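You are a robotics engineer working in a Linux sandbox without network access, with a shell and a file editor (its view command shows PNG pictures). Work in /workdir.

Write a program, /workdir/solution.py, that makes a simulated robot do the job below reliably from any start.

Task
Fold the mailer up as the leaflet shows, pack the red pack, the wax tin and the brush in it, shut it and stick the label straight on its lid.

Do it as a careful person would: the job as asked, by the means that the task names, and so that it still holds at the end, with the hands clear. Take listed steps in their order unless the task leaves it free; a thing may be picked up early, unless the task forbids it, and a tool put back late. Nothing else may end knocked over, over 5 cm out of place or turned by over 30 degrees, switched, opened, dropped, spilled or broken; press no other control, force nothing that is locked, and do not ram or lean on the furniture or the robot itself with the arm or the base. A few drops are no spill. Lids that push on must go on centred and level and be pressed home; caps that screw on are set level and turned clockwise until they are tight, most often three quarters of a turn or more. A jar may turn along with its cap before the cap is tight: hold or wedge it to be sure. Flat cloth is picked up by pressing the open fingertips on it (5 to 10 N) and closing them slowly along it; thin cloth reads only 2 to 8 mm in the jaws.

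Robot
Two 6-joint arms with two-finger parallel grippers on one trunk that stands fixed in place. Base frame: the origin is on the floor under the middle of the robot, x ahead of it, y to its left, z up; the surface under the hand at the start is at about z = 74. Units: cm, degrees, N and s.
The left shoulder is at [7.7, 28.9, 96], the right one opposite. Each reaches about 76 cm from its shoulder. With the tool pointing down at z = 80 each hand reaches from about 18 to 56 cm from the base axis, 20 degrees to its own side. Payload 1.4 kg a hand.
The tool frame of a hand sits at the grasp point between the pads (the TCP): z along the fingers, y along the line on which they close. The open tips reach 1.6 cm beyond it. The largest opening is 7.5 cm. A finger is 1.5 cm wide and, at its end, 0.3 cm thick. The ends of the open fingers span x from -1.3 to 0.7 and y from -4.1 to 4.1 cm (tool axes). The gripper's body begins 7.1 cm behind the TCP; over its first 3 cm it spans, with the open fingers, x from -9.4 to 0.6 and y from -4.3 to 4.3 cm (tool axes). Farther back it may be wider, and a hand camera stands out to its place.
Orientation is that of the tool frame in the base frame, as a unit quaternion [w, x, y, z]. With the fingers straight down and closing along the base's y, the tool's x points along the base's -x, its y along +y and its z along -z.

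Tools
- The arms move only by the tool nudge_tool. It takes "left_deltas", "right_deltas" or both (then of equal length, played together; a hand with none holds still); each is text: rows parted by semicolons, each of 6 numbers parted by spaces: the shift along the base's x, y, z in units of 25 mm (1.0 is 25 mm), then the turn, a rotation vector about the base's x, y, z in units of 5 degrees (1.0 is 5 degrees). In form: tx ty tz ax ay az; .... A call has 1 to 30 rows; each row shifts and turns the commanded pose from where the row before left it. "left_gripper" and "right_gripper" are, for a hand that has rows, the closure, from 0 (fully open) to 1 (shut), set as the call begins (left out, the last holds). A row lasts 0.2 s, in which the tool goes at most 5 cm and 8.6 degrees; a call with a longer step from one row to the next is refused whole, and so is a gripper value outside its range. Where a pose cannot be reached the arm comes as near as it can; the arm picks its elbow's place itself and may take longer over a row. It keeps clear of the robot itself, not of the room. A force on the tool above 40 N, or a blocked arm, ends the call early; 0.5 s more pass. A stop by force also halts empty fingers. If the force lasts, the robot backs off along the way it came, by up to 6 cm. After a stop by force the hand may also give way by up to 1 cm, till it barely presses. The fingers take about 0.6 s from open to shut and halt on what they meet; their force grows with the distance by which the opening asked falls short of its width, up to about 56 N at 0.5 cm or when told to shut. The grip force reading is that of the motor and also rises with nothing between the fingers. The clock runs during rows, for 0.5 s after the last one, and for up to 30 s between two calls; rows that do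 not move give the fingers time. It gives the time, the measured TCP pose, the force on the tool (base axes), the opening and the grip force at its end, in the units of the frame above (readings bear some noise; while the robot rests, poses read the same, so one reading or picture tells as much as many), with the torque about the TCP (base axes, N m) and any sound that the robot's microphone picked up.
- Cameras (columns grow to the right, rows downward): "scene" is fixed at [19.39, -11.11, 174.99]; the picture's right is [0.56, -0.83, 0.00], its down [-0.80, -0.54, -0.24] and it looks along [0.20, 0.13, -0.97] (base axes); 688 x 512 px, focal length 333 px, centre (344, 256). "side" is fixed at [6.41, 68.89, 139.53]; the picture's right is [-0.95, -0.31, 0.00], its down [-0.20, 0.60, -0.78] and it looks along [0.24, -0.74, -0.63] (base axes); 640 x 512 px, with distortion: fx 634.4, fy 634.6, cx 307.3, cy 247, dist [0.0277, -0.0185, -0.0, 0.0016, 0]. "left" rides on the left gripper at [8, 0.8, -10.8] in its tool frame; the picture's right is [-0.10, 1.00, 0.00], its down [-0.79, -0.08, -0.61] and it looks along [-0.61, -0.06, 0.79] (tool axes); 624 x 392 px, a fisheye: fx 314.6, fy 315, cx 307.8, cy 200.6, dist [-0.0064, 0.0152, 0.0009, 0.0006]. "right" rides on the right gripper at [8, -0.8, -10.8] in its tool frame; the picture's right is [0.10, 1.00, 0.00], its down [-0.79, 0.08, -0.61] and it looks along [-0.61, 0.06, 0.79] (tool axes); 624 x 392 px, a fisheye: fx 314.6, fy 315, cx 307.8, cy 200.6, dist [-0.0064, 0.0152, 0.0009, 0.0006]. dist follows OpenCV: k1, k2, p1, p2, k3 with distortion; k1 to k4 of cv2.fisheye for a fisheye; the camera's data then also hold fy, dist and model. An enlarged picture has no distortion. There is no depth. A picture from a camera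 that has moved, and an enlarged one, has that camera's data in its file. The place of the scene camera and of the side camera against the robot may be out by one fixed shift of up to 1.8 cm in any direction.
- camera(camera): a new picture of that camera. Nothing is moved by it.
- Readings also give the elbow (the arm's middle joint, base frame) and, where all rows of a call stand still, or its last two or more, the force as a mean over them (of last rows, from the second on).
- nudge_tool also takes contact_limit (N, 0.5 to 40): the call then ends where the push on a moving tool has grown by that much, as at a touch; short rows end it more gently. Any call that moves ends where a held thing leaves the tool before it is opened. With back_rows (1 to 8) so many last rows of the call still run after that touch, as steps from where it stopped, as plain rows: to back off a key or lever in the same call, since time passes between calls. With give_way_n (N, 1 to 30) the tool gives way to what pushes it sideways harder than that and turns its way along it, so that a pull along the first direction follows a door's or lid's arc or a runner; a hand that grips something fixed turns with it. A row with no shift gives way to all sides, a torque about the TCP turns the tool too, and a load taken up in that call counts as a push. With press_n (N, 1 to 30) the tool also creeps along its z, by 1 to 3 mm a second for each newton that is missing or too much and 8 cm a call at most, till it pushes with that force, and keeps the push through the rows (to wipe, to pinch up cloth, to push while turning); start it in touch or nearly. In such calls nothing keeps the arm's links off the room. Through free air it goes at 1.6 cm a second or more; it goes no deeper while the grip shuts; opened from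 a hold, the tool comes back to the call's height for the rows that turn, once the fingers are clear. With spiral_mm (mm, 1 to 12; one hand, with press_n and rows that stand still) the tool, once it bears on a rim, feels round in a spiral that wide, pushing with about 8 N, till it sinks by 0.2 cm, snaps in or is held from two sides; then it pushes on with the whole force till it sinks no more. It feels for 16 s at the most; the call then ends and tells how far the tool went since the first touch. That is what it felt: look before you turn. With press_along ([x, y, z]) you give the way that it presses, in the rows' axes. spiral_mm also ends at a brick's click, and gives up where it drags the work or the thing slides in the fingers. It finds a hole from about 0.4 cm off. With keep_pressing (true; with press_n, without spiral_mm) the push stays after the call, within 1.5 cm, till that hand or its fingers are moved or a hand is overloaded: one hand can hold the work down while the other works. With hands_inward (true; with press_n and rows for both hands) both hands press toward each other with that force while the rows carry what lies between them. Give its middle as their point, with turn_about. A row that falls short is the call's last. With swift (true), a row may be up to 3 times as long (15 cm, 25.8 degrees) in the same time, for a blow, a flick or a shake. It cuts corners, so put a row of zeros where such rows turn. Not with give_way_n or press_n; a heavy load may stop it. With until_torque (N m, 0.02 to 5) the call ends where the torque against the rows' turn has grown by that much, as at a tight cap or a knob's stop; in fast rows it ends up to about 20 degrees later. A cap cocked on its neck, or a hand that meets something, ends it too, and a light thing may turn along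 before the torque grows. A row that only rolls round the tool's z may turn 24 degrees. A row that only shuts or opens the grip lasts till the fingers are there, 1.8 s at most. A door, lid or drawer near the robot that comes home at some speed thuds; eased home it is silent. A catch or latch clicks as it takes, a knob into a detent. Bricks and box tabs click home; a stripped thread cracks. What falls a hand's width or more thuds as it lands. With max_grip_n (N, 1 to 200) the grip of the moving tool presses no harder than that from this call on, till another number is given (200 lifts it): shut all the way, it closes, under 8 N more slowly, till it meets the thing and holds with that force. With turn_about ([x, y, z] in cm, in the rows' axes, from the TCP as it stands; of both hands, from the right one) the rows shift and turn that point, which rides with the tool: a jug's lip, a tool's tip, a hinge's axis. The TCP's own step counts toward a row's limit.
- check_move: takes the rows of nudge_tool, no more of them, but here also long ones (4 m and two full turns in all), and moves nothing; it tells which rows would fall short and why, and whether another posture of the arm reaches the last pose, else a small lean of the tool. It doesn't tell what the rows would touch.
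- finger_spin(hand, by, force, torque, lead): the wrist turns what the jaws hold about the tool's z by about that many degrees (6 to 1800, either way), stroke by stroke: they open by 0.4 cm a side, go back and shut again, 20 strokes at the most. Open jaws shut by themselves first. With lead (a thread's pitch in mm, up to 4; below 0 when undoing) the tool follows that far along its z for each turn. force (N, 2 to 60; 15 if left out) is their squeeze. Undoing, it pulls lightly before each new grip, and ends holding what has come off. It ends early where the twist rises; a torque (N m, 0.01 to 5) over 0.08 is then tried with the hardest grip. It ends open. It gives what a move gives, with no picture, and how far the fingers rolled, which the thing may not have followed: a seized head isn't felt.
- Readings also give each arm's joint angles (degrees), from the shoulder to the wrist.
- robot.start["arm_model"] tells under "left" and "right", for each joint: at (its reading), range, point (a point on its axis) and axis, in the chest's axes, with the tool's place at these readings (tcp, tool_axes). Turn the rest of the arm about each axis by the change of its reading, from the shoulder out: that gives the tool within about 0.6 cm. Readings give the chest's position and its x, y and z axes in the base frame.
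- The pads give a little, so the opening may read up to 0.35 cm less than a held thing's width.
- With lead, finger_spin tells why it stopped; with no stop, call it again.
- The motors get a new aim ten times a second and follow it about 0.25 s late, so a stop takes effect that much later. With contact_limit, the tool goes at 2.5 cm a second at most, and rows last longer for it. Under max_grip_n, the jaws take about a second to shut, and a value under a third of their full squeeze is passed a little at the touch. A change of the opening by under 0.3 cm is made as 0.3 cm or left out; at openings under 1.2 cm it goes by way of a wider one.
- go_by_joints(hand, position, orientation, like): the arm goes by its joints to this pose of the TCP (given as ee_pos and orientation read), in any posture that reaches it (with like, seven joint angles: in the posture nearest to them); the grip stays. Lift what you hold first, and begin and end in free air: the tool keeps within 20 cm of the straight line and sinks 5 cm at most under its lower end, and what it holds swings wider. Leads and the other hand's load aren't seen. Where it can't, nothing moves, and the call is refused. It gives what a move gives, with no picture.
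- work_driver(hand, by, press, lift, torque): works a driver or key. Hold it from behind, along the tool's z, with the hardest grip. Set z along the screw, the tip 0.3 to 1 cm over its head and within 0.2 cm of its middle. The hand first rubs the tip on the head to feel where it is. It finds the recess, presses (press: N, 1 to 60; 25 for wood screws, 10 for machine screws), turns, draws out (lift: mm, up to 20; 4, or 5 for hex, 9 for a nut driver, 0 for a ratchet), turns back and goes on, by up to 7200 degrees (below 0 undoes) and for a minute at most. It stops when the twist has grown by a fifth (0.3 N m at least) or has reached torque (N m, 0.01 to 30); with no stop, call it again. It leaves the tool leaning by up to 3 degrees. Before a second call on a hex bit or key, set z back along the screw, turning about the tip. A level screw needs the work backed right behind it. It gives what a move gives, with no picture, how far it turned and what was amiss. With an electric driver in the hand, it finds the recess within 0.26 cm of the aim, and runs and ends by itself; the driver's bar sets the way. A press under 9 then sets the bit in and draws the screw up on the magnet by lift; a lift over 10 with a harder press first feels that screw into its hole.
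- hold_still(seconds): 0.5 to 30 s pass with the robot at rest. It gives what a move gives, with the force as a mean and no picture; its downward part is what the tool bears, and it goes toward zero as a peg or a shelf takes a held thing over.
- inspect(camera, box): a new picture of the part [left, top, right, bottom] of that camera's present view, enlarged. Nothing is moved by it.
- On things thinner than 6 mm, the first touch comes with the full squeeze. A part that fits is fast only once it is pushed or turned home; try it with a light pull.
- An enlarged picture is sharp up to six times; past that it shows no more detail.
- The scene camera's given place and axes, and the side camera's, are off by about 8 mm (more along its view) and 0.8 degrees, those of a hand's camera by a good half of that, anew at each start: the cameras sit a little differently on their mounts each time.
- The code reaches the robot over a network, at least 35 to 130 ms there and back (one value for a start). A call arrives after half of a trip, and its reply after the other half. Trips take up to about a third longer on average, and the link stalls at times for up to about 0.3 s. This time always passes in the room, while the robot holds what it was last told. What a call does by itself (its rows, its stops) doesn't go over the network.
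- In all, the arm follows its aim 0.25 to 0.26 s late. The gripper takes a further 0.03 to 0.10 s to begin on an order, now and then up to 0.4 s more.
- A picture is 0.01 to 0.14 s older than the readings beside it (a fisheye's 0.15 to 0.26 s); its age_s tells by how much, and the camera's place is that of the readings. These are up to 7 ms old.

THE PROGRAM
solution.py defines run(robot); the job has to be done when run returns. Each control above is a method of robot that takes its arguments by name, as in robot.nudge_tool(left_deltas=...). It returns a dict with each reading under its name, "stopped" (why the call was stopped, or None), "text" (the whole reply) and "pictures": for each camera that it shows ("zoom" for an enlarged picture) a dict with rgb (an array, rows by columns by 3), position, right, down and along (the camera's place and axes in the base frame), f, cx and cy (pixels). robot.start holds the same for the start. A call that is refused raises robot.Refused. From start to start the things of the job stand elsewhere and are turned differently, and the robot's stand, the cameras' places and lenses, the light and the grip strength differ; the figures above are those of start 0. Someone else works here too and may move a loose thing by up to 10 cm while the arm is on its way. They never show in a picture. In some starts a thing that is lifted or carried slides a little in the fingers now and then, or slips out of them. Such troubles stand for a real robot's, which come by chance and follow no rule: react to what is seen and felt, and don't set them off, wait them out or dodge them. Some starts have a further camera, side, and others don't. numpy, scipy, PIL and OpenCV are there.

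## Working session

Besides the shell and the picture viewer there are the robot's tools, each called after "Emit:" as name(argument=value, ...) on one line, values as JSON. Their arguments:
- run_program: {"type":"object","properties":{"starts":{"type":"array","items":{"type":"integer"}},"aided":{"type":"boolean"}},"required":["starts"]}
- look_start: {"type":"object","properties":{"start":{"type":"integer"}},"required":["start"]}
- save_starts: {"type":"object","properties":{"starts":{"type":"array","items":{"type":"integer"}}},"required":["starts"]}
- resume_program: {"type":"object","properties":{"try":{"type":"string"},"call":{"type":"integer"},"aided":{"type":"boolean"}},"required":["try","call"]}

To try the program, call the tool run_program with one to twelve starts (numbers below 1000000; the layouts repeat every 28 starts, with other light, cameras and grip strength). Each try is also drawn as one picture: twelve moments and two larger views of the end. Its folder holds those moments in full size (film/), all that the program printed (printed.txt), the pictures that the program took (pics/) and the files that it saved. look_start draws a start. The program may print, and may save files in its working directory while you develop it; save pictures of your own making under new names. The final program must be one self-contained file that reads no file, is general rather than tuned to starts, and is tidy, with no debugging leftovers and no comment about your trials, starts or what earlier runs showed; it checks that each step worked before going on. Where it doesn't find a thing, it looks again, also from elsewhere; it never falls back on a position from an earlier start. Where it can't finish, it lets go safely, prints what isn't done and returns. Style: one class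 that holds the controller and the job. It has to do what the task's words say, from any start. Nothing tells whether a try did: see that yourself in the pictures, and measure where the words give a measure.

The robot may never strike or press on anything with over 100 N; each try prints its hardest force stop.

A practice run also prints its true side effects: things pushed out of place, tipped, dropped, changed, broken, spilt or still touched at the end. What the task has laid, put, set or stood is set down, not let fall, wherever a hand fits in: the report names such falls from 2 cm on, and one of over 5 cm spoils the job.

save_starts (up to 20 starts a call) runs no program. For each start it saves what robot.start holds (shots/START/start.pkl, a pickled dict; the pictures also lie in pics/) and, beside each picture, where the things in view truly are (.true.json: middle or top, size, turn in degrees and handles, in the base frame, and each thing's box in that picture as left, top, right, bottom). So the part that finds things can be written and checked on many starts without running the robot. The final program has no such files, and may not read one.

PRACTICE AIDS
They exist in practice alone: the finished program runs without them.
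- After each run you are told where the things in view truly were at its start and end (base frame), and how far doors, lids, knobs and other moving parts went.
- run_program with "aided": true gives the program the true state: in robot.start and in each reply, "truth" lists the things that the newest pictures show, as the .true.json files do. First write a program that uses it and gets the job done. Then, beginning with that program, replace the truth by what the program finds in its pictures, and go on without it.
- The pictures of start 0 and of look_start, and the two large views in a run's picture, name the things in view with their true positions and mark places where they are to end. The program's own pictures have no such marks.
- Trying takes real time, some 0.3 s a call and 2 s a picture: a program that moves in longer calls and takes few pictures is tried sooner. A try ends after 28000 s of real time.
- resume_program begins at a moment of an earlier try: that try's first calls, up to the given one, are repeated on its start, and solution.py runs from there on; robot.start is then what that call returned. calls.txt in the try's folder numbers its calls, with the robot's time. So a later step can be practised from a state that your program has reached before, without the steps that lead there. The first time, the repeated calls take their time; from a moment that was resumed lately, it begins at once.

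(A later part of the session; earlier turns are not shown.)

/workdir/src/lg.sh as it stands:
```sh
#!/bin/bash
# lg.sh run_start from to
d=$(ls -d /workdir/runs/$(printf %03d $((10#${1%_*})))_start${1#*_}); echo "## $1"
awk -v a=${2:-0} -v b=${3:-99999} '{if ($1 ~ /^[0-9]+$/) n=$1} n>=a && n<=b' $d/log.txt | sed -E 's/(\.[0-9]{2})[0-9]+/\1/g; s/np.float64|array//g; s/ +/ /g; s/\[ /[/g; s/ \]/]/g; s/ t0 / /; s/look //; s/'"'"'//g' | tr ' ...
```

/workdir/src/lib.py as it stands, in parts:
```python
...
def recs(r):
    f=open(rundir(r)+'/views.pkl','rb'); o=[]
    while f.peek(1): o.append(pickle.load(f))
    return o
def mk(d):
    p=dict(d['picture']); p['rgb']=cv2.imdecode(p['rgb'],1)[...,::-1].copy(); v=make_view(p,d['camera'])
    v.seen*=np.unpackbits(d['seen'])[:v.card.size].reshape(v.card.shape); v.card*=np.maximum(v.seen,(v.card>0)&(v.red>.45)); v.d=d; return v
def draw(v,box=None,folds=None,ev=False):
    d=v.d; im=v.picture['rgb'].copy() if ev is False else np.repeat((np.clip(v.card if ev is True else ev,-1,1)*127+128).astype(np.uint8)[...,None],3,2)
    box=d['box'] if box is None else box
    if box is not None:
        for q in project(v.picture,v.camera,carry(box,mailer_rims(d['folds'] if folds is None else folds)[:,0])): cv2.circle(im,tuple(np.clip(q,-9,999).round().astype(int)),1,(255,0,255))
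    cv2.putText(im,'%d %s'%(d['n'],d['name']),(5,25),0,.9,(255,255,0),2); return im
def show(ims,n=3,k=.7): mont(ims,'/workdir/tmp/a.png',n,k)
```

```bash
cd /workdir/src; ./lg.sh 96_6 420 700 | cut -c1-260 | head -70; ls /workdir; ls /workdir/runs 2>/dev/null | tail -12; nproc; free -g; df -h /workdir | tail -1
```

```text
## 96_6
427 lever 44 0.4|433 [42.6 2. -12.8] FW=69|439 held right 0.24|441 crease 56 0.24|448 [42.1 2. -13.8] t27 BW=26 FW=76 RBE=93|456 held right 0.0| Trouble the right hand does not hold what it should crease_front|467 [45.6 0.3 0.2] t32 |467 place front ((0.70), (
__pycache__
dev
pics
runs
shots
solution.py
src
start0
tmp
094_start16
094_start17
095_start0
095_start1
095_start14
095_start18
095_start19
095_start6
096_start1
096_start14
096_start19
096_start6
2
               total        used        free      shared  buff/cache   available
Mem:               3           0           3           0           0           3
Swap:              0           0           0
/dev/vda        252G  3.5G   78G   5% /
```

```bash
cd /workdir/src; ./lg.sh 96_6 0 900; ls /workdir/runs/096_start6 | head -30; ls /workdir/dev; cat /workdir/dev/v.py /workdir/dev/f.py
```

```text
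## 96_6
 Trouble the left arm cannot reach [51. 8. 87.] travel| Trouble the right arm cannot reach [51. -0. 87.] travel|56 calibrated 0.92 24|57 scene 246 0.98 [0.03 -0.86 -0.19 0.57 -0.01 -0.21]|59 scene 291 0.98 [0.09 -0.41 0.2 0.24 0.06 0.01]|82 label feeder [57.62 33.75 18.75] [0.1 -0.01 1.59]|82 red pack [36.75 -36.5 22.5] [-0.06 0.06 0.34]|82 wax tin [60.81 -27.75 32.5] [0.27 0.13 13.34]|82 brush [51.38 -29.5 25.] [-0.34 0.08 -7.16]|82 leaflet [80.41 5.81 -15.63] None|82 place back ears ((0.0), ([32., 0., 0.]))|101 [34.2 1.4 -5.8] |101 place back ears ((-1.17), ([34.22, 1.36, -5.84]))|109 nip left back ear -0.06 0.17 3.74|116 [34.3 2. -5.8] |126 nip left back ear -0.06 0.14 3.7|133 [34.4 2.5 -5.8] |144 nip left back ear -0.03 0.21 4.38|151 [34.2 3.1 -6.8] LBE=10|164 [34.1 3. -6.8] LBE=95|172 nip right back ear -0.13 0.11 3.59|179 [34.1 2.5 -7.8] |188 nip right back ear -0.14 0.11 3.94|195 [33.6 1.7 -5.8] RBE=7|210 [33.6 1.7 -4.8] |222 [33.6 1.8 -4.8] RBE=12|237 [33.6 1.8 -4.8] RBE=93|246 level 20.0|246 held right 0.2|249 top 0.0 0.2 [33.2 1.7 -5.8] BW=64 RBE=87|257 [33.4 1.6 -5.8] BW=25|260 level 50.6|260 held right 0.22|263 top 0.0 0.2 [33.1 1.5 -6.8] BW=78|271 [33.1 1.5 -6.8] BW=32|277 level 58.1|277 held right 0.22|280 top 0.0 0.2 [32.9 1.5 -7.8] BW=76|288 [32.9 1.5 -7.8] BW=34|290 place front ((0.70), ([42., 2., 0.]))|306 [39.2 1.9 -14.8] RBE=89|306 place front ((0.70), ([42., 2., 0.]))|320 [41.4 2.4 -7.8] |320 place front ((0.70), ([42., 2., 0.]))|332 [42.2 2.4 -4.8] |342 nip front wall -0.06 0.18 4.71|349 [41.7 2.4 -4.8] BW=31|359 nip front wall -0.05 0.14 4.58|366 [41.6 2.3 -5.8] FW=4|376 nip front wall -0.06 0.18 4.62|383 [41. 2.1 -7.8] |393 nip front wall -0.03 0.17 5.87|400 [40.8 1.9 -8.8] FW=14|411 lever 44 5.81|417 [41.4 1.8 -8.8] FW=28|427 lever 44 0.4|433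 [42.6 2. -12.8] FW=69|439 held right 0.24|441 crease 56 0.24|448 [42.1 2. -13.8] t27 BW=26 FW=76 RBE=93|456 held right 0.0| Trouble the right hand does not hold what it should crease_front|467 [45.6 0.3 0.2] t32 |467 place front ((0.70), ([42., 2., 0.]))|479 [42.7 1.7 0.2] |479 place front ((-1.37), ([42.72, 1.69, 0.16]))|484 held right 0.24|490 ear 0.53|498 [43.7 0.8 -1.8] BW=30 LFE=99|504 held left 0.24|511 ear 1.08|519 [44.4 1.5 0.2] RFE=98|519 place right side ((0.0), ([40., 0., 0.]))|528 held right 4.4|535 held right 4.4|551 [41.4 0.1 -0.8] |551 place right side ((-2.18), ([41.42, 0.08, -0.84]))|558 level 39.0|558 held right 0.2|562 [39.5 -0.6 5.2] t2 BW=84 RFE=100|567 held left 0.26|576 [39.6 -0.5 6.2] LBE=98 RFE=98|584 tilted 0.22 0.0 [39.8 -0.4 6.2] t8 BW=82 LBE=95 LFE=94 LOW=8|589 pushed 0.2 0.0 [40.1 -0.5 7.2] LOW=1 RBE=106 RIW=14 ROW=92 RWT=46|597 curled 0.2 0.0 [40.1 -0.5 7.2] RBE=94 RFE=96 RIW=77 RWT=57|605 rest 0.2 4.95 [40.1 -0.5 7.2] RFE=88 RIW=41 ROW=50 RWT=39|608 over 0.2 4.95 [40.1 -0.5 7.2] RFE=94 RIW=50 ROW=89 RWT=47|623 clamped 0.22 2.27 [40.1 -0.4 7.2] RBE=90 RFE=89 RIW=112|628 rolled 0.22 1.1 [40. -0.2 7.2] t1 FW=79 LBE=100 LFE=99 RIW=122 RWT=52|638 pressed 0.24 0.92 [40. -0.2 7.2] t1 LBE=102 LFE=102 RIW=120 RWT=59|647 [41.9 -2.9 5.2] t10 FW=76 LBE=90 LFE=91 RIW=75 ROW=52 RWT=36|659 [45.4 -1. 17.2] BW=37 FW=68 RFE=98 RIW=73|659 place left side ((0.0), ([39., -3., 0.]))|662 held right 0.2| Trouble the right hand does not hold what it should take_side|
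calls.txt
film
film.png
log.txt
pics
printed.txt
solution.py
start.pkl
state101.pkl
state116.pkl
state133.pkl
state151.pkl
state164.pkl
state179.pkl
state195.pkl
state210.pkl
state222.pkl
state237.pkl
state249.pkl
state257.pkl
state263.pkl
state271.pkl
state280.pkl
state288.pkl
state306.pkl
state320.pkl
state332.pkl
state349.pkl
state366.pkl
state383.pkl
a1.py
a2.py
a3.py
a4.py
calib.pkl
core0.py
ctl.py
dbg.py
dry.py
e1.py
e2.py
f.py
fits.pkl
g1.py
g2.py
g3.py
g4.py
g5.py
geo.py
j1.py
k1.py
lay.py
mk.sh
model.py
off.py
ortho.py
p.sh
prim.py
st.py
t1.py
u.py
v.py
vis0.py
#!/usr/bin/env python3
# v.py [run] [pattern] [n] [scale] [from] [to] -> tmp/a.png
import sys,glob
from u import *
a=sys.argv[1:]+[None]*6
runs=sorted(glob.glob('/workdir/runs/*'),key=lambda r:int(r.split('/')[-1].split('_')[0]))
run=runs[-1] if a[0] in(None,'l') else [r for r in runs if int(r.split('/')[-1].split('_')[0])==int(a[0])][0]
fs=[f for f in sorted(glob.glob(run+'/pics/*.png')) if '/000_' not in f and any(k in f.split('/')[-1] for k in (a[1] or '_').split(','))]
fs=fs[int(a[4] or 0):int(a[5]) if a[5] else None]
print(run,[f.split('/')[-1][:-4] for f in fs])
ims=[]
for f in fs:
    im=np.array(Image.open(f).convert('RGB')); cv2.putText(im,f.split('/')[-1][:-4],(5,25),0,.9,(255,255,0),2); ims.append(im)
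mont(ims,'/workdir/tmp/a.png',int(a[2] or 3),float(a[3] or 1))
#!/usr/bin/env python3
# f.py [run_prefix] : the two end views of a run -> tmp/a.png
import sys,glob
from PIL import Image
runs=sorted(glob.glob('/workdir/runs/%s*'%(sys.argv[1] if sys.argv[1:] else '')))
im=Image.open(runs[-1]+'/film.png'); im.crop((0,im.height-400,im.width,im.height)).save('/workdir/tmp/a.png')
```

```bash
cd /workdir/src; cat > v1.py <<'E'
# v1.py run from to [cams] [n] [scale] [overlay]
from lib import *
a=sys.argv[1:]+[None]*7
R=[d for d in recs(a[0]) if int(a[1])<=d['n']<=int(a[2]) and d['name'][0] in (a[3] or 'lrs')]
ims=[]
for d in R:
    v=mk(d)
    if a[6]: ims.append(draw(v))
    else:
        im=v.picture['rgb'].copy(); cv2.putText(im,'%d %s'%(d['n'],d['name']),(5,25),0,.9,(255,255,0),2); ims.append(im)
show(ims,int(a[4] or 3),float(a[5] or .7)); print(len(ims))
E
python3 v1.py 96_6 604 640 lr 4 .7; grep -n "def roll\|def clamp\|def side" -A32 ../dev/prim.py | head -90
```

```text
10
108:    def roll_over(s,arm):
109-        sd=arm.side; cams=('side',arm.name)
110-        P=lambda v,z,roll,w=0,p=30:s.P((0,sd*v,z),O(arm,0,p,roll),(.3,sd*w/2,1.55))
111-        o=s.left if sd<0 else s.right; G=s.aimed(o)
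112-        s.go(arm,[P(24.5,8,42,0,10),P(24.5,1.2,42,0,10)],grip=0,within=.25)
113-        s.go(o,s.box@about(vec(0,-sd*10,0),(sd*9,0,0))@inverse(s.box)@G,speed=3); s.tr('tilted',*cams); print(s.things['mailer %s inner wall'%arm.name]['centre'])
114-        s.go(arm,[P(20.5,1.4,42,0,10),P(20.3,3.5,42,0,10)],speed=5); s.tr('under',*cams)
115-        s.go(o,G,push=-UP*8)
116-        s.go(arm,[P(18,7.3,42,0,12),P(14.5,9.9,38,0,25)],speed=5); s.tr('scooped',*cams)
117-        s.go(arm,[P(10,10.8,35),P(7,10,30),P(5.5,8,25)],speed=5); s.tr('pushed',*cams)
118-        s.go(arm,[P(8,11,30),P(13,13,35),P(19,14,35)]); s.tr('rest',*cams)
119-    def tuck_in(s,arm):
120-        sd=arm.side; cams=('side',arm.name); w=5
121-        P=lambda v,z,roll,w=0,p=32:s.P((0,sd*v,z),O(arm,0,p,roll),(.3,sd*w/2,1.55))
122-        s.go(arm,[P(20,11,35,w),P(19,6,35,w)],grip=w,within=.25)
123-        s.go(arm,[P(13.5,7.5,35,w),P(11.2,6.3,30,w),P(10.2,4.6,22,w)],speed=5); s.tr('over',*cams); s.see('',arm.name)
124-        s.go(arm,P(10,4.4,0,w),speed=5); s.tr('down',*cams)
125-        for w,z in ((4,3.4),(3,2.7),(2,2.2),(0,2)):
126-            s.go(arm,P(10,z,0,max(w,1)),speed=5,grip=w,max_grip_n=25,rest=4)
127-        s.tr('w%.2f'%arm.width,*cams)
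128-        for r in (12,-6,0):
129-            s.go(arm,P(10,2,r,1),speed=3,rest=4); s.tr('r%d w%.2f'%(r,arm.width),arm.name)
130-        s.jaws(arm,4,max_grip_n=200); s.tr('open',*cams)
131-    def flatten(s,arm,H,out,L,R):
132-        H,out=np.array(H,float),np.array(out,float); r=L-1.4; P=lambda x,z:s.P(H+out*x+UP*(z+.75*abs(R[2,0])),R)
133-        s.go(arm,[P(3.2,L+2),P(3.2,r)],grip=0,within=.3)
134-        path=[P(r*cs(a)[0],.4+r*cs(a)[1]) for a in np.linspace(90,178,6)]
135-        s.go(arm,path,speed=5); s.go(arm,path[-1],push=-UP*8,rest=6); s.tr('flat',arm.name); s.go(arm,path[::-1]+[P(3,r),P(3,L+2)])
136-    def sweep(s,arm,H,out,L,R0,R1,a0=15,a1=175,w=0):
137-        H,out=np.array(H,float),np.array(out,float); mix=lambda t:turn(turn_of(R1@R0.T)*np.clip(t,0,1))@R0
138-        tip=vec(-.25,np.sign(R0[:,1]@out)*w/2,1.55); r=L-1.5; P=lambda x,z,R:s.P(H+out*x+UP*(z+.75*abs(R[2,0])+.3*abs(R[2,1])),R,tip)
139-        pts=[(L+1.2,.4),(L-.7,.5)]+[(L*cs(a)[0]-.8,L*cs(a)[1]-.5) for a in (20,35,50,65,78)]
140-        s.go(arm,[P(pts[0][0],L+2,R0),P(*pts[0],R0)],grip=w,within=.2)
```

View /workdir/tmp/a.png

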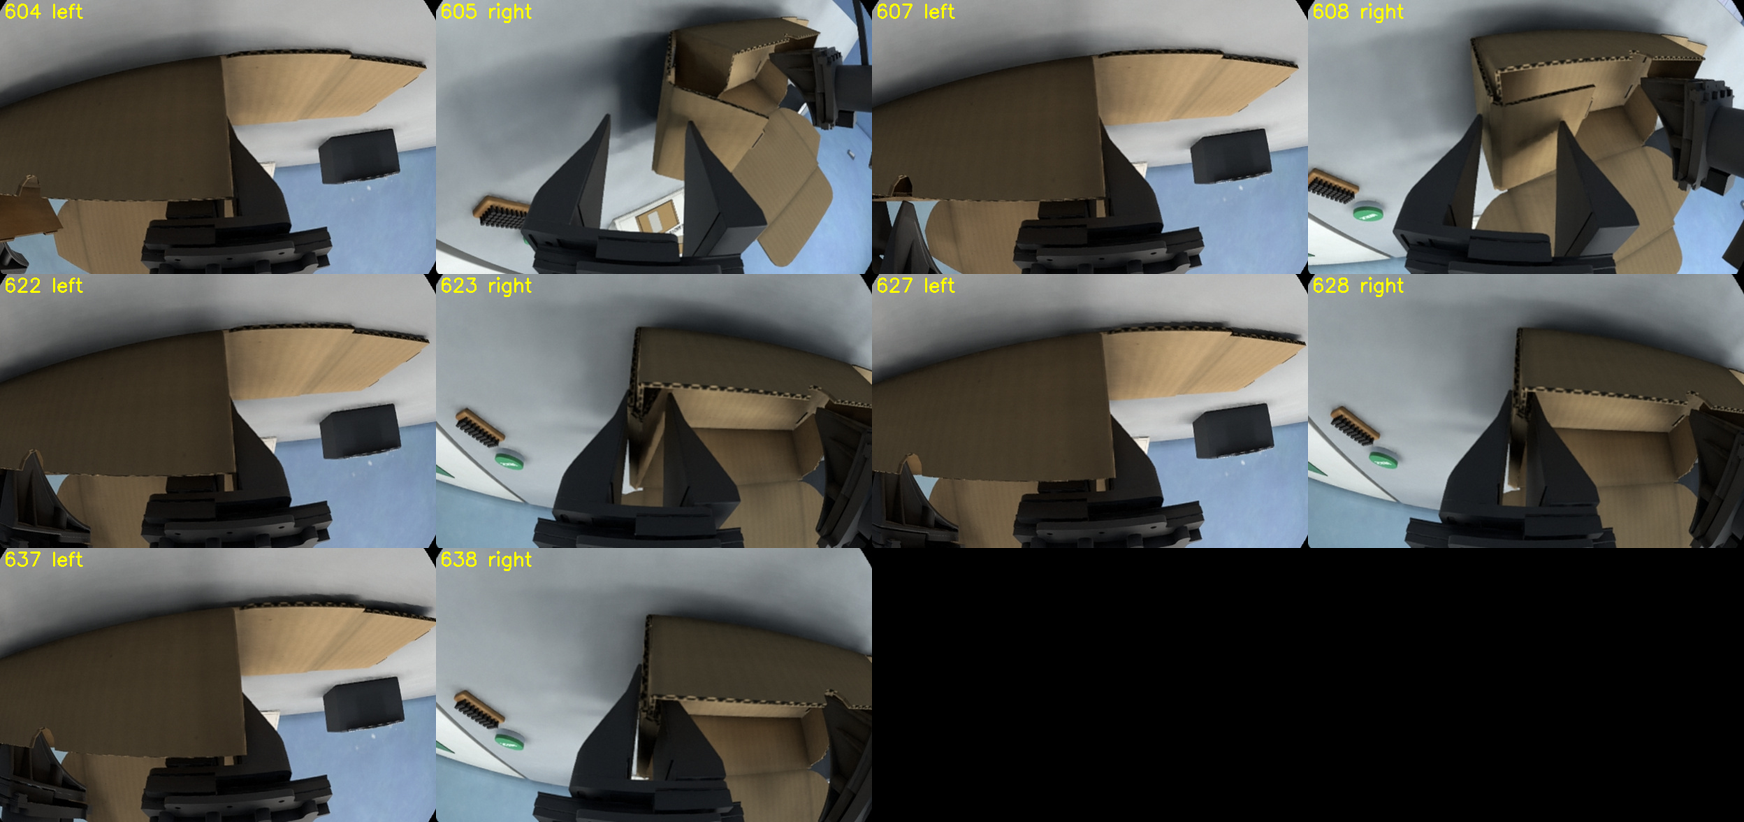

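```bash
cd /workdir; grep -n "def " dev/prim.py | tr '\n' ' '; echo; grep -l "click" runs/*/printed.txt | tr '\n' ' '; for r in $(grep -l "click" runs/*/printed.txt | head -8); do echo "== $r"; grep -B5 -A2 "click" $r | cut -c1-220 | head -16; done
```

```text
2:def O(arm,yaw=0,pitch=0,roll=0): return Rz(-arm.side*yaw)@Rx(-arm.side*roll)@Ry(-pitch)@DOWN 3:def cs(a): return np.cos(np.radians(a)),np.sin(np.radians(a)) 6:    def P(s,p,R,tip=TIP): return s.T(p,R,tip) 7:    def obstacles(s,arm): 14:    def travel(s,*a,**k): 20:    def jaws(s,arm,w,**k): s.move({arm.name:s.aimed(arm)},push={arm.name:arm.push},grip={arm.name:w},**{'rest':5,**k}) 21:    def up(s,arm,dz=6): 24:    def park(s,arm): 26:    def see(s,tag,*c): 28:    def hold(s,arm,p,R,h=9,F=16): 30:    def ang(s,name,*cams): 34:    def pinch(s,arm,H,out,L,R,by=40,F=18,N=8): 50:    def go(s,arm,path,speed=12,push=None,grip=None,**k): 60:    def lever(s,arm,H,out,L,R,a0,by=55,F=14,N=8,steps=5): 75:    def slide(s,arm,x,y,yaw,at=(2,0),h=9): 78:    def grip_fold(s,arm,H,out,R,r=4,by=60,hold=8): 89:    def hold_front(s,arm,v=4.5,t=-12): 92:    def let_go(s,arm,w=3.5,h=8): 94:    def air_ear(s,arm): 100:    def raise_back(s,arm,t0,t1,p1,e0=80,e1=75,then=None): 106:    def back_off(s,arm,w=3.5,d=5): 108:    def roll_over(s,arm): 119:    def tuck_in(s,arm): 131:    def flatten(s,arm,H,out,L,R): 136:    def sweep(s,arm,H,out,L,R0,R1,a0=15,a1=175,w=0): 145:    def fe(s,side): print(' FE BE',*[carry(inverse(s.true_box),s.things['mailer %s %s ear'%(side,n)]['centre']) for n in('front','back')]) 146:    def both_ears(s,arm,p=30,u=.9): 153:    def urge(s,arm,T,most=16,**k): 160:def need(b,name,lo): 163:def hold_top(b,arm): 166:def wing(s,arm,p=55,keep=False): 173:def tuck(s,arm,v=2): 186:def shut(s,arm,other,th=114,d=3.3): 
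runs/068_start11/printed.txt == runs/068_start11/printed.txt
r8 w1.11 401 (37.0 -4.2 0.2 y-1 t0) LBE=90 LFE=90 LIW=109 LWT=69
r0 w0.90 403 (37.0 -4.1 0.2 y0 t0) LWT=71
SAVE clamped call 404
F10 e0.5 w0.91 411 (37.0 -4.1 0.1 y0 t0) LIW=107 LWT=73
F15 e0.1 w0.94 416 (37.0 -4.1 0.1 y-1 t0) LIW=101 LWT=80
SOUND 417 heard: click, click
F15 e0.2 w0.94 418 (37.0 -4.1 0.1 y-1 t0)
open 421 (37.0 -4.1 0.1 y-1 t0)
--
F10 437 (37.4 -4.2 0.1 y-3 t0) LIW=99
 l [-0.86  9.47  6.45] e [-0.15 -0.07 -0.16] F [0.2, -0.6, 12.8] 3.02
F25 439 (37.4 -4.2 0.1 y-3 t0) LWT=81
 l [-1.13  9.64  6.13] e [-0.4   0.09 -0.49] F [1.6, 0.1, 27.1] 3.02
free 444 (37.4 -4.2 0.1 y-3 t0)
SOUND 449 heard: click, click
F10 450 (37.4 -4.2 0.1 y-3 t0) FW=89 L=-2 RIW=98 RWT=82
```

```bash
cd /workdir; cat runs/068_start11/printed.txt | cut -c1-200; sed -n '/^def run/,$p' runs/068_start11/solution.py; for r in 062 063 064 065 066 067; do echo "== $r"; cat runs/${r}_start11/printed.txt | cut -c1-150 | tail -9; done
```

```text
 399 (37.0 -4.3 0.1 y-1 t0) LBE=92 LFE=92 LIW=88 LOW=90 LWT=80 RBE=90 RFE=90 RIW=104 ROW=90 RWT=77
r8 w1.11 401 (37.0 -4.2 0.2 y-1 t0) LBE=90 LFE=90 LIW=109 LWT=69
r0 w0.90 403 (37.0 -4.1 0.2 y0 t0) LWT=71
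SAVE clamped call 404
F10 e0.5 w0.91 411 (37.0 -4.1 0.1 y0 t0) LIW=107 LWT=73
F15 e0.1 w0.94 416 (37.0 -4.1 0.1 y-1 t0) LIW=101 LWT=80
SOUND 417 heard: click, click
F15 e0.2 w0.94 418 (37.0 -4.1 0.1 y-1 t0)
open 421 (37.0 -4.1 0.1 y-1 t0)
SAVE latched call 421
free 429 (37.1 -4.1 0.1 y-1 t0) RIW=102
SAVE free call 429
F10 437 (37.4 -4.2 0.1 y-3 t0) LIW=99
 l [-0.86  9.47  6.45] e [-0.15 -0.07 -0.16] F [0.2, -0.6, 12.8] 3.02
F25 439 (37.4 -4.2 0.1 y-3 t0) LWT=81
 l [-1.13  9.64  6.13] e [-0.4   0.09 -0.49] F [1.6, 0.1, 27.1] 3.02
free 444 (37.4 -4.2 0.1 y-3 t0)
SOUND 449 heard: click, click
F10 450 (37.4 -4.2 0.1 y-3 t0) FW=89 L=-2 RIW=98 RWT=82
 r [-1.03 -9.55  6.39] e [-0.32  0.   -0.23] F [-1.8, 0.2, 15.2] 2.94
F25 452 (37.4 -4.2 0.2 y-3 t0)
 r [-1.38 -9.71  5.99] e [-0.65 -0.15 -0.62] F [-1.8, 0.8, 26.1] 2.94
free 457 (37.4 -4.2 0.1 y-3 t0)
def run(robot):
    try: go(robot)
    except Exception as e:
        import traceback; print('TROUBLE',repr(e)[:200],[(f.name,f.lineno) for f in traceback.extract_tb(e.__traceback__)[1:4]],traceback.extract_tb(e.__traceback__)[1].line[:90])
TIP=(-.25,0,1.55)
def O(arm,yaw=0,pitch=0,roll=0): return Rz(-arm.side*yaw)@Rx(-arm.side*roll)@Ry(-pitch)@DOWN
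def cs(a): return np.cos(np.radians(a)),np.sin(np.radians(a))
UP=vec(0,0,1)
class X(Dbg):
    def P(s,p,R,tip=TIP): return s.T(p,R,tip)
    def jaws(s,arm,w,**k): s.move({arm.name:s.aimed(arm)},push={arm.name:arm.push},grip={arm.name:w},**{'rest':5,**k})
    def up(s,arm,dz=6):
        if arm.push.any(): s.go(arm,pose((0,0,.7))@s.aimed(arm),speed=3)
        s.go(arm,pose((0,0,dz))@s.aimed(arm))
    def park(s,arm):
        s.up(arm,max(1,88-s.aimed(arm)[2,3])); s.go(arm,s.P((-4,arm.side*20,20),O(arm,60,35)),grip=0,max_grip_n=200)
    def see(s,tag,*c):
        s.tr(tag,*(c or ('side',))); s.box=s.true_box
    def hold(s,arm,p,R,h=9,F=16):
        s.go(arm,[s.P((*p,h),R),s.P((*p,1.5),R)],grip=0,max_grip_n=200); s.go(arm,s.P((*p,.5),R),push=(0,0,-F),speed=3)
    def ang(s,name,*cams):
        for c in cams or ('side','left','right','scene'):
            s.cam(c); t=s.fresh.get('mailer '+name)
            if t: return t['now']
    def pinch(s,arm,H,out,L,R,by=40,F=18,N=8):
        H,out=np.array(H,float),np.array(out,float); ax=np.cross(out,UP); w=min(7.5,L+1.6); k=-np.sign(R[:,1]@out)
        low=.5 if R[2,0]<-.03 else -.25
        ti,to=vec(low,k*w/2,1.6),vec(low,-k*w/2,1.6); mid=H+out*(L/2+.1)
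        P=lambda z,t,tip:s.P(mid-out*k*tip[1]+UP*z,turn(-ax*t)@R,tip)
        Z=lambda tip:carry(inverse(s.box)@s.where(arm),tip)
        s.go(arm,[P(4,7,to),P(.6,7,to)],grip=w,max_grip_n=200,within=.25)
        s.go(arm,P(-.2,7,to),push=-UP*6,speed=3); zo=Z(to)[2]
        s.go(arm,P(.1,-1,ti),push=-UP*6,speed=3); zi=Z(ti)[2]
        t=np.degrees((zi-zo)/L)+.3
        s.go(arm,P(zi-.1,t,ti),push=-UP*F,speed=3)
        s.jaws(arm,L-1.5,max_grip_n=N,rest=6); o='pinch zo %.2f zi %.2f w%.2f'%(zo,zi,arm.width)
        G=s.aimed(arm); Q=carry(G,(low,k*arm.width/2,1.6))
        s.go(arm,[about(Q,s.box[:3,:3]@ax*a)@G for a in np.linspace(0,by,int(by/7)+2)[1:]],push=(0,0,-F),speed=12,rest=0)
        ok=arm.width>L-1.3; s.tr(o+' w%.2f'%arm.width,arm.name)
        s.jaws(arm,7.5,max_grip_n=200); s.up(arm,2); s.go(arm,P(6,0,to)); return ok
    def go(s,arm,path,speed=12,push=None,grip=None,**k):
        w=arm.width if grip is None else grip; obs={'plate':block((16.5,13,9,5),np.arange(-42,42,1.5),(79.2,81,83,85,86.2))}
        for n in ('red pack','wax tin','brush'):
            if n in s.things: obs[n]=block((-2,0,2),(-2,0,2),.9)+s.things[n]['centre']
        for T in path if isinstance(path,list) else [path]:
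            c={n:clearance(arm.side,T,w,p) for n,p in obs.items()}; c['table']=hand_corners(arm.side,T,w,4)[:,2].min()-TABLE
            bad={n:round(v,1) for n,v in c.items() if v<.4}
            if bad: print('NEAR',s.n,arm.name,bad); break
        if max(solve(arm,T,arm.aim)[0][2] for T in (path if isinstance(path,list) else [path]))>142: print('TIGHT',s.n)
        s.move({arm.name:path},speed=speed,push=None if push is None else {arm.name:s.box[:3,:3]@np.array(push,float)},grip=None if grip is None else {arm.name:grip},**k)
    def lever(s,arm,H,out,L,R,a0,by=55,F=14,N=8,steps=5):
        H,out=np.array(H,float),np.array(out,float); ax=np.cross(out,UP); k=-np.sign(R[:,1]@out)
        low=.5 if R[2,0]<-.03 else -.25; x=max(L*cs(a0)[0]+.7-7.5,-L-.3)
        P=lambda z,t,w:s.P(H+out*x+UP*z,turn(ax*t)@R,(low,k*w/2,1.6))
        s.go(arm,[P(L*cs(a0)[1]+2,0,7.5),P(L*cs(a0)[1]+.8,0,7.5)],grip=7.5,max_grip_n=200,within=.25)
        s.go(arm,P(.8,0,7.5),speed=6,rest=0); s.go(arm,P(.1,0,7.5),push=-UP*F,speed=3)
        q=arm.aim
        for top in range(20,by+1,3):
            q,m=solve(arm,P(.1,top+4,3),q)
            if m>.1: break
        s.jaws(arm,6.3,max_grip_n=N); o='lever %d w %.1f'%(top,arm.width)
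        for t in np.linspace(0,top,steps+1)[1:]:
            s.go(arm,P(.1,t,arm.width-.7),grip=max(0,arm.width-1.5),push=-UP*F,rest=0); o+=' %.1f'%arm.width
        s.tr(o,arm.name); w=arm.width
        s.go(arm,P(.5,top,w)); s.go(arm,P(.8,top,5),grip=5,max_grip_n=200); s.go(arm,[P(3,top/2,7.5),P(L+2,0,7.5)],grip=7.5)
    def slide(s,arm,x,y,yaw,at=(2,0),h=9):
        R=O(arm,40,20); s.go(arm,[s.P((*at,h),R),s.P((*at,1.5),R)],grip=7.5,max_grip_n=200); s.go(arm,s.P((*at,.45),R),push=-UP*8,speed=3)
        s.box=pose((x,y,TABLE),Rz(yaw)); s.go(arm,s.P((*at,.45),R),push=-UP*8,speed=5); s.up(arm,h)
    def grip_fold(s,arm,H,out,R,r=4,by=60,hold=8):
        H,out=np.array(H,float),np.array(out,float); ax=np.cross(out,UP)
        P=lambda t,z=r,x=0:s.box@about(H,ax*t)@inverse(s.box)@s.P(H+UP*z+out*x,R)
        s.go(arm,[P(0,8.5,1),P(0,r,1)],grip=6,max_grip_n=200,within=.25); s.go(arm,P(0),grip=0,max_grip_n=25,rest=5)
        q=arm.aim
        for top in range(20,by+1,2):
            q,m=solve(arm,P(top+3),q)
            if m>.1: break
        path=[P(t) for t in np.linspace(0,top,6)]
        s.go(arm,path,speed=5,push=-UP*3); s.robot.hold_still(seconds=hold); s.tr('grip_fold %d w%.2f'%(top,arm.width),arm.name)
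        s.go(arm,path[::-1],speed=8); s.jaws(arm,4,max_grip_n=200); s.go(arm,P(0,8.5))
    def hold_front(s,arm,v=4.5,t=-12):
        P=lambda z:s.box@about(vec(-5.65,0,.15),(0,t,0))@inverse(s.box)@s.P((-5.65,arm.side*v,z),O(arm,90,35))
        s.go(arm,P(9),grip=4,max_grip_n=200,within=.25); s.go(arm,P(3.2)); s.jaws(arm,0,max_grip_n=30); s.go(arm,P(3.2),push=-UP*3)
    def let_go(s,arm,w=3.5,h=8):
        s.go(arm,s.where(arm)); s.jaws(arm,w,max_grip_n=200); s.up(arm,h)
    def air_ear(s,arm):
        sd=arm.side; R=O(arm,90,40); w=4.6; tip=(-1,np.sign(R[0,1])*w/2,1.55); P=lambda u,v,z=2.6:s.P((u,sd*v,z),R,tip)
        s.go(arm,[P(-8.5,11.8,10),P(-8.5,11.8)],grip=w,max_grip_n=200,within=.3)
        s.go(arm,[P(-5,11.8),P(-3.2,11.2),P(-2.7,9.5),P(-3,7.8),P(-3.3,6.9)],speed=5); s.tr('ear swept',arm.name)
        s.jaws(arm,0,max_grip_n=20); s.tr('ear pinched %.2f'%arm.width,arm.name)
        s.jaws(arm,w,max_grip_n=200); s.go(arm,[P(-2.9,9),P(-2.9,11.2),P(-2.9,11.2,10)],speed=8)
    def raise_back(s,arm,t0,t1,p1,e0=80,e1=75,then=None):
        ear=arm.name+' back ear'; F=lambda t,e:panel_frame(ear,{'back wall':t,ear:e})
        G=inverse(F(t1,90))@inverse(s.box)@s.P(carry(F(t1,90),(8.4,arm.side*11.9,.15)),O(arm,0,p1))
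        P=lambda t,e:s.box@F(t,e)@G
        s.go(arm,P(t0,e0)@pose((0,0,-5)),grip=4,within=.25,max_grip_n=200); s.go(arm,P(t0,e0),speed=6); s.jaws(arm,0); then and then()
        s.go(arm,[P(*a) for a in np.linspace((t0,e0),(t1,e1),7)[1:]],speed=4,push=-UP*3); s.tr('raised %.2f'%arm.width,'side','scene')
    def back_off(s,arm,w=3.5,d=5):
        s.go(arm,s.where(arm)); s.jaws(arm,w,max_grip_n=200); s.go(arm,s.aimed(arm)@pose((0,0,-d)))
    def roll_over(s,arm):
        sd=arm.side; cams=('side',arm.name)
        P=lambda v,z,roll,w=0,p=30:s.P((0,sd*v,z),O(arm,0,p,roll),(.3,sd*w/2,1.55))
        o=s.left if sd<0 else s.right; G=s.aimed(o)
        s.go(arm,[P(24.5,8,42,0,10),P(24.5,1.2,42,0,10)],grip=0,within=.25)
        s.go(o,s.box@about(vec(0,-sd*10,0),(sd*9,0,0))@inverse(s.box)@G,speed=3); s.tr('tilted',*cams); print(s.things['mailer %s inner wall'%arm.name]['centre'])
        s.go(arm,[P(20.5,1.4,42,0,10),P(20.3,3.5,42,0,10)],speed=5); s.tr('under',*cams)
        s.go(o,G,push=-UP*8)
        s.go(arm,[P(18,7.3,42,0,12),P(14.5,9.9,38,0,25)],speed=5); s.tr('scooped',*cams)
        s.go(arm,[P(10,10.8,35),P(7,10,30),P(5.5,8,25)],speed=5); s.tr('pushed',*cams)
        s.go(arm,[P(8,11,30),P(13,13,35),P(19,14,35)]); s.tr('rest',*cams)
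    def tuck_in(s,arm):
        sd=arm.side; cams=('side',arm.name); w=5
        P=lambda v,z,roll,w=0,p=32:s.P((0,sd*v,z),O(arm,0,p,roll),(.3,sd*w/2,1.55))
        s.go(arm,[P(20,11,35,w),P(19,6,35,w)],grip=w,within=.25)
        s.go(arm,[P(13.5,7.5,35,w),P(11.2,6.3,30,w),P(10.2,4.6,22,w)],speed=5); s.tr('over',*cams); s.see('',arm.name)
        s.go(arm,P(10,4.4,0,w),speed=5); s.tr('down',*cams)
        for w,z in ((4,3.4),(3,2.7),(2,2.2),(0,2)):
            s.go(arm,P(10,z,0,max(w,1)),speed=5,grip=w,max_grip_n=25,rest=4)
        s.tr('w%.2f'%arm.width,*cams)
        for r in (12,-6,0):
            s.go(arm,P(10,2,r,1),speed=3,rest=4); s.tr('r%d w%.2f'%(r,arm.width),arm.name)
        s.jaws(arm,4,max_grip_n=200); s.tr('open',*cams)
    def flatten(s,arm,H,out,L,R):
        H,out=np.array(H,float),np.array(out,float); r=L-1.4; P=lambda x,z:s.P(H+out*x+UP*(z+.75*abs(R[2,0])),R)
        s.go(arm,[P(3.2,L+2),P(3.2,r)],grip=0,within=.3)
        path=[P(r*cs(a)[0],.4+r*cs(a)[1]) for a in np.linspace(90,178,6)]
        s.go(arm,path,speed=5); s.go(arm,path[-1],push=-UP*8,rest=6); s.tr('flat',arm.name); s.go(arm,path[::-1]+[P(3,r),P(3,L+2)])
    def sweep(s,arm,H,out,L,R0,R1,a0=15,a1=175,w=0):
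        H,out=np.array(H,float),np.array(out,float); mix=lambda t:turn(turn_of(R1@R0.T)*np.clip(t,0,1))@R0
        tip=vec(-.25,np.sign(R0[:,1]@out)*w/2,1.55); r=L-1.5; P=lambda x,z,R:s.P(H+out*x+UP*(z+.75*abs(R[2,0])+.3*abs(R[2,1])),R,tip)
        pts=[(L+1.2,.4),(L-.7,.5)]+[(L*cs(a)[0]-.8,L*cs(a)[1]-.5) for a in (20,35,50,65,78)]
        s.go(arm,[P(pts[0][0],L+2,R0),P(*pts[0],R0)],grip=w,within=.2)
        path=[P(*p,R0) for p in pts[1:]]+[P(-.6,r,mix(.5))]
        path+=[P(r*cs(a)[0],.5+r*cs(a)[1],R1) for a in np.linspace(110,a1,5)]
        s.go(arm,path,speed=5)
        s.show('swept',[arm.name],tip); s.tr('swept',arm.name); s.go(arm,path[:-6:-1]+[P(3,r,R1),P(3,L+2,R1)])
    def fe(s,side): print(' FE BE',*[carry(inverse(s.true_box),s.things['mailer %s %s ear'%(side,n)]['centre']) for n in('front','back')])
    def both_ears(s,arm,p=30,u=.9):
        P=lambda u,z:s.P((u,arm.side*9.35,z),O(arm,0,p)); cams=('side',arm.name)
        s.go(arm,P(u-2,9),grip=3.5,max_grip_n=200,within=.25); s.go(arm,P(u,2.4),speed=6,within=.2)
        s.jaws(arm,0,max_grip_n=8,rest=8); s.tr('both %.2f'%arm.width,*cams); s.fe(arm.name)
        for z,F in((1.9,5),(1.4,8),(1.1,10)):
            s.go(arm,P(u,z),push=-UP*F,speed=3); s.tr('drag',*cams); s.fe(arm.name); s.show('',[arm.name])
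        s.jaws(arm,0,max_grip_n=200)
    def urge(s,arm,T,most=16,**k):
        F=-arm.push[2]
        for _ in range(6):
            s.go(arm,T,push=-UP*F,speed=4,**k); short=s.where(arm)[2,3]-T[2,3]
            if abs(short)<.35 or (F>=most and short>0) or (F<=0 and short<0): break
            F=np.clip(F+np.clip(3*short,-5,3),0,most)
        return 'F%.0f e%.1f'%(F,short)
def need(b,name,lo):
    a=b.things['mailer '+name]['now']
    if a<lo: raise Trouble('%s %s'%(name,a))
def go(robot):
    b=s=X(robot,('067',398)); L,R=b.left,b.right; b.see('','left'); cams=('left',); sd=1; arm=L
    P=lambda v,z,roll,w=0,p=16:s.P((-2.3,sd*v,z),O(arm,0,p,roll),(.3,sd*w/2,1.55))
    for r in (8,0):
        s.go(arm,P(10,2.7,r,1),speed=3,rest=4,grip=0,max_grip_n=25); s.tr('r%d w%.2f'%(r,arm.width),arm.name)
    s.jaws(arm,0,max_grip_n=12); b.save('clamped')
    for z in (2.2,1.7,1.2):
        o=s.urge(arm,P(10,z,0,1),24); s.tr(o+' w%.2f'%arm.width,*cams)
    s.go(arm,s.where(arm)); s.jaws(arm,4,max_grip_n=200); s.tr('open',*cams); b.save('latched')
    b.up(L,8); b.let_go(R); b.see('free','side','left','right','scene'); b.save('free')
    for arm in (L,R):
        Q=lambda v,z,p=8:b.P((-.7,arm.side*v,z),O(arm,90,p))
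        b.go(arm,Q(9.3,9),grip=3,within=.2); b.go(arm,Q(9.3,7.3),within=.2)
        for F in (10,25):
            b.go(arm,Q(9.3,6.7),push=(0,0,-F),speed=3); b.tr('F%d'%F,arm.name); b.show('',[arm.name])
        b.up(arm,4); b.go(arm,Q(18,12)); b.tr('free',arm.name,'side')
== 062
down 383 (37.7 -4.6 0.1 y-4 t0) LIW=-1 LWT=50
w0.25 390 (38.6 -5.3 0.2 y-8 t0) LBE=110 LFE=110 LIW=-15 LWT=13
r12 w0.25 392 (38.7 -5.4 0.2 y-8 t0) LBE=131 LFE=132 LOW=94 LWT=-2
r-6 w0.29 394 (38.9 -5.9 0.2 y-8 t0) LBE=126 LFE=127 LIW=-14 LWT=16
r0 w0.27 396 (39.0 -5.8 0.2 y-8 t0) LBE=112 LFE=112 LWT=10
open 399 (39.0 -5.9 0.2 y-8 t0) LBE=99 LFE=94 LIW=2 LOW=49 LWT=44
SAVE latched call 399
free 411 (28.9 8.4 2.5 y-57 t28) LIW=-4 LOW=56 LWT=11 L=-5
SAVE free call 411
== 063
w2.07 383 (37.5 -4.4 0.1 y-3 t0)
w0.00 385 (37.6 -4.5 0.1 y-4 t0) LIW=3 LWT=85
r12 w0.00 387 (37.6 -4.5 0.1 y-4 t0)
r-6 w0.00 389 (38.7 -5.3 0.1 y-7 t0) LFE=103
r0 w0.00 391 (38.7 -5.3 0.1 y-7 t0)
open 393 (38.7 -5.3 0.1 y-7 t0) LBE=99 LFE=95 LOW=79 LWT=94
SAVE latched call 393
free 401 (38.3 -5.0 0.1 y-5 t0) LFE=92 LOW=70 LWT=66 RIW=102
SAVE free call 401
== 064
F10 e0.3 w4.23 396 (36.9 -4.5 0.1 y0 t0) LBE=66 LIW=-10 LOW=23 LWT=84
F0 e-0.8 w0.25 404 (36.7 -4.8 0.2 y1 t0) LBE=79 LIW=1 LOW=8 LWT=92
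r12 w0.27 406 (36.7 -5.0 0.2 y2 t0) LOW=0 LWT=90 RIW=102
r-6 w0.25 408 (36.7 -5.3 0.2 y1 t0) LOW=11 LWT=96 RWT=78
r0 w0.25 410 (36.7 -5.3 0.2 y1 t0) LOW=8 LWT=92
open 412 (36.8 -5.2 0.2 y1 t0) LFE=96 LIW=2 LWT=86
SAVE latched call 412
free 420 (38.9 -7.0 0.1 y7 t0) LBE=82 LFE=94 LOW=34 LWT=60 RWT=76
SAVE free call 420
== 065
 370 (37.0 -4.3 0.1 y-1 t0) LBE=103 LFE=103 LIW=12 LOW=92 LWT=55 RBE=90 RFE=90 RIW=104 ROW=90 RWT=77
F-0 e0.2 372 (37.0 -4.3 0.1 y-1 t0) LWT=77
TROUBLE Trouble('left hand out of reach, approached as far as the arm can row 1 (row 1: the arm would meet the other arm; short by 0.5 cm and 0.0 degr
== 066
F3 e0.3 w2.09 396 (37.1 -4.3 0.1 y-1 t0) LIW=81
F6 e0.3 w0.88 401 (37.1 -4.3 0.1 y-1 t0) LBE=90 LFE=90 LIW=110 LWT=70
r12 w1.33 403 (37.0 -3.9 0.1 y0 t0) LIW=114 LWT=61
r-6 w1.04 405 (37.2 -4.0 0.3 y-1 t1) LIW=104 LWT=77
r0 w0.90 407 (37.1 -4.0 0.1 y-1 t0) LIW=108 LWT=72
open 409 (37.1 -4.0 0.1 y-1 t0) LWT=69
SAVE latched call 409
free 417 (37.2 -4.0 0.1 y-1 t0) LBE=88 LIW=65 LWT=46
SAVE free call 417
== 067
F-0 e0.3 w4.75 389 (37.0 -4.3 0.1 y-1 t0) LIW=37 LWT=82
F2 e0.2 w3.93 392 (37.0 -4.3 0.1 y-1 t0) LIW=52 LWT=84
F2 e0.2 w2.81 394 (37.0 -4.3 0.1 y-1 t0) LIW=68
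F2 e0.2 w2.02 396 (37.0 -4.3 0.1 y-1 t0) LIW=80
F2 e0.2 w1.74 398 (37.0 -4.3 0.1 y-1 t0) LBE=92 LFE=92 LIW=88 LWT=80
SAVE clamped call 398
F14 e0.5 w1.74 405 (37.1 -4.3 0.1 y-1 t0)
F20 e0.2 w1.81 411 (37.1 -4.3 0.1 y-1 t0) LBE=89 LFE=89 LIW=98 LOW=89 LWT=74
TROUBLE Trouble('stopped in row 1 (left hand): the force on the tool passed its limit at 40 N (the readings are from after the stop); the commanded po
```

```bash
cd /workdir; sed -n 105,110p runs/096_start6/calls.txt | cut -c1-200; cd src; for r in 95_0 95_1 95_6 95_14 95_18 95_19 96_1 96_14 96_19; do ./lg.sh $r | tr '|' '\n' | grep -A1 " nip " | grep -v "^--" | paste - - | sed -E 's/nip //; s/ back ear//; s/\t[0-9]+//; s/^[0-9]+ //' | tr '\n' '|' | cut -c1-900; echo " <$r"; done
```

```text
105 213.6 s nudge_tool
106 215.2 s nudge_tool
107 217.5 s nudge_tool
108 222.3 s nudge_tool
109 224.2 s nudge_tool
110 226.0 s nudge_tool
left -0.15 0.07 4.77 [31.9 1.3 4.2] LBE=12|right -0.16 0.09 4.88 [31.8 0.5 4.2] RBE=14|front wall -0.05 0.15 5.77 [40.3 0.8 1.2] BW=24 FW=13|
 <95_0
left 0.02 0.08 5.13 [30.8 -6.8 4.9] LBE=15|right -0.10 0.16 5.22 [30.7 -7.4 4.9] RBE=15|front wall -0.04 0.14 4.63 [38.3 -9.6 10.9] BW=22|front wall -0.03 0.16 5.52 [38.2 -9.5 10.9] FW=12|
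 <95_1
left -0.08 0.14 4.77 [39.6 1.9 -5.8] LBE=10|right -0.21 0.04 4.58 [39.9 2.1 -2.8] RBE=13|front wall -0.05 0.16 4.55 [40.4 2.3 -4.8] t18 |front wall -0.04 0.16 5.81 [40.1 2.2 -5.8] FW=13|
 <95_6
left -0.14 0.15 3.76 [28.7 -2.1 -18.3] |left -0.14 0.13 4.33 [28.6 -1.4 -19.3] LBE=10|
 <95_14
left -0.08 0.16 4.62 [31.1 -2.8 -7.1] LBE=13|right -0.14 0.10 4.88 [30.7 -3.6 -6.1] RBE=14|front wall -0.05 0.14 5.58 [39. -2.8 -13.1] BW=22 FW=11|
 <95_18
left -0.00 0.21 4.31 [34.5 3.2 -4.] LBE=7|right -0.12 0.07 4.84 [34.3 2.8 -3.] RBE=11|front wall -0.11 0.11 4.74 [40.7 0.4 -1.] |front wall -0.11 0.12 4.62 [40.3 0.3 -1.] |front wall -0.10 0.06 4.68 [40. 0.3 -2.] |front wall -0.09 0.10 4.8 [39.7 0.2 -2.] BW=17|front wall -0.10 0.10 4.68 [39.4 0.2 -3.] |front wall -0.11 0.10 4.77 [39. 0.2 -4.] |front wall -0.11 0.11 4.65 [38.7 0.2 -4.] |front wall -0.11 0.11 4.77 [38.4 0.1 -5.] |front wall -0.10 0.12 4.8 [38.1 0.1 -5.] |front wall -0.06 0.13 4.71 [37.8 0.1 -6.] |front wall -0.08 0.10 4.87 [37.5 0.1 -6.] |front wall -0.09 0.11 4.56 [37.3 0.1 -7.] |front wall -0.09 0.10 4.8 [36.9 0.1 -8.] |
 <95_19
left 1.05 0.35 3.7 [32. -6.1 8.9] |left 0.70 0.33 3.61 [32. -5.6 9.9] |left 0.69 0.09 3.67 [32. -5.4 9.9] |left 0.58 0.11 3.54 [31.6 -4.4 8.9] |left 0.55 0.13 3.56 [31.1 -3.7 6.9] |left 0.86 0.26 3.5 [29.3 -1.7 -0.1] |
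 <96_1
left -0.04 0.19 4.79 [28.6 10. -3.3] LBE=13|right -0.10 0.15 3.63 [28.6 9.4 -4.3] |right -0.13 0.11 4.73 [28.3 8.7 -3.3] RBE=14|
 <96_14
left 0.00 0.24 4.09 [31. 3.2 -4.9] LBE=7|right -0.16 0.08 3.6 [31.2 2.6 -6.9] |right -0.16 0.10 4.28 [30.7 2. -3.9] RBE=9|
 <96_19
```

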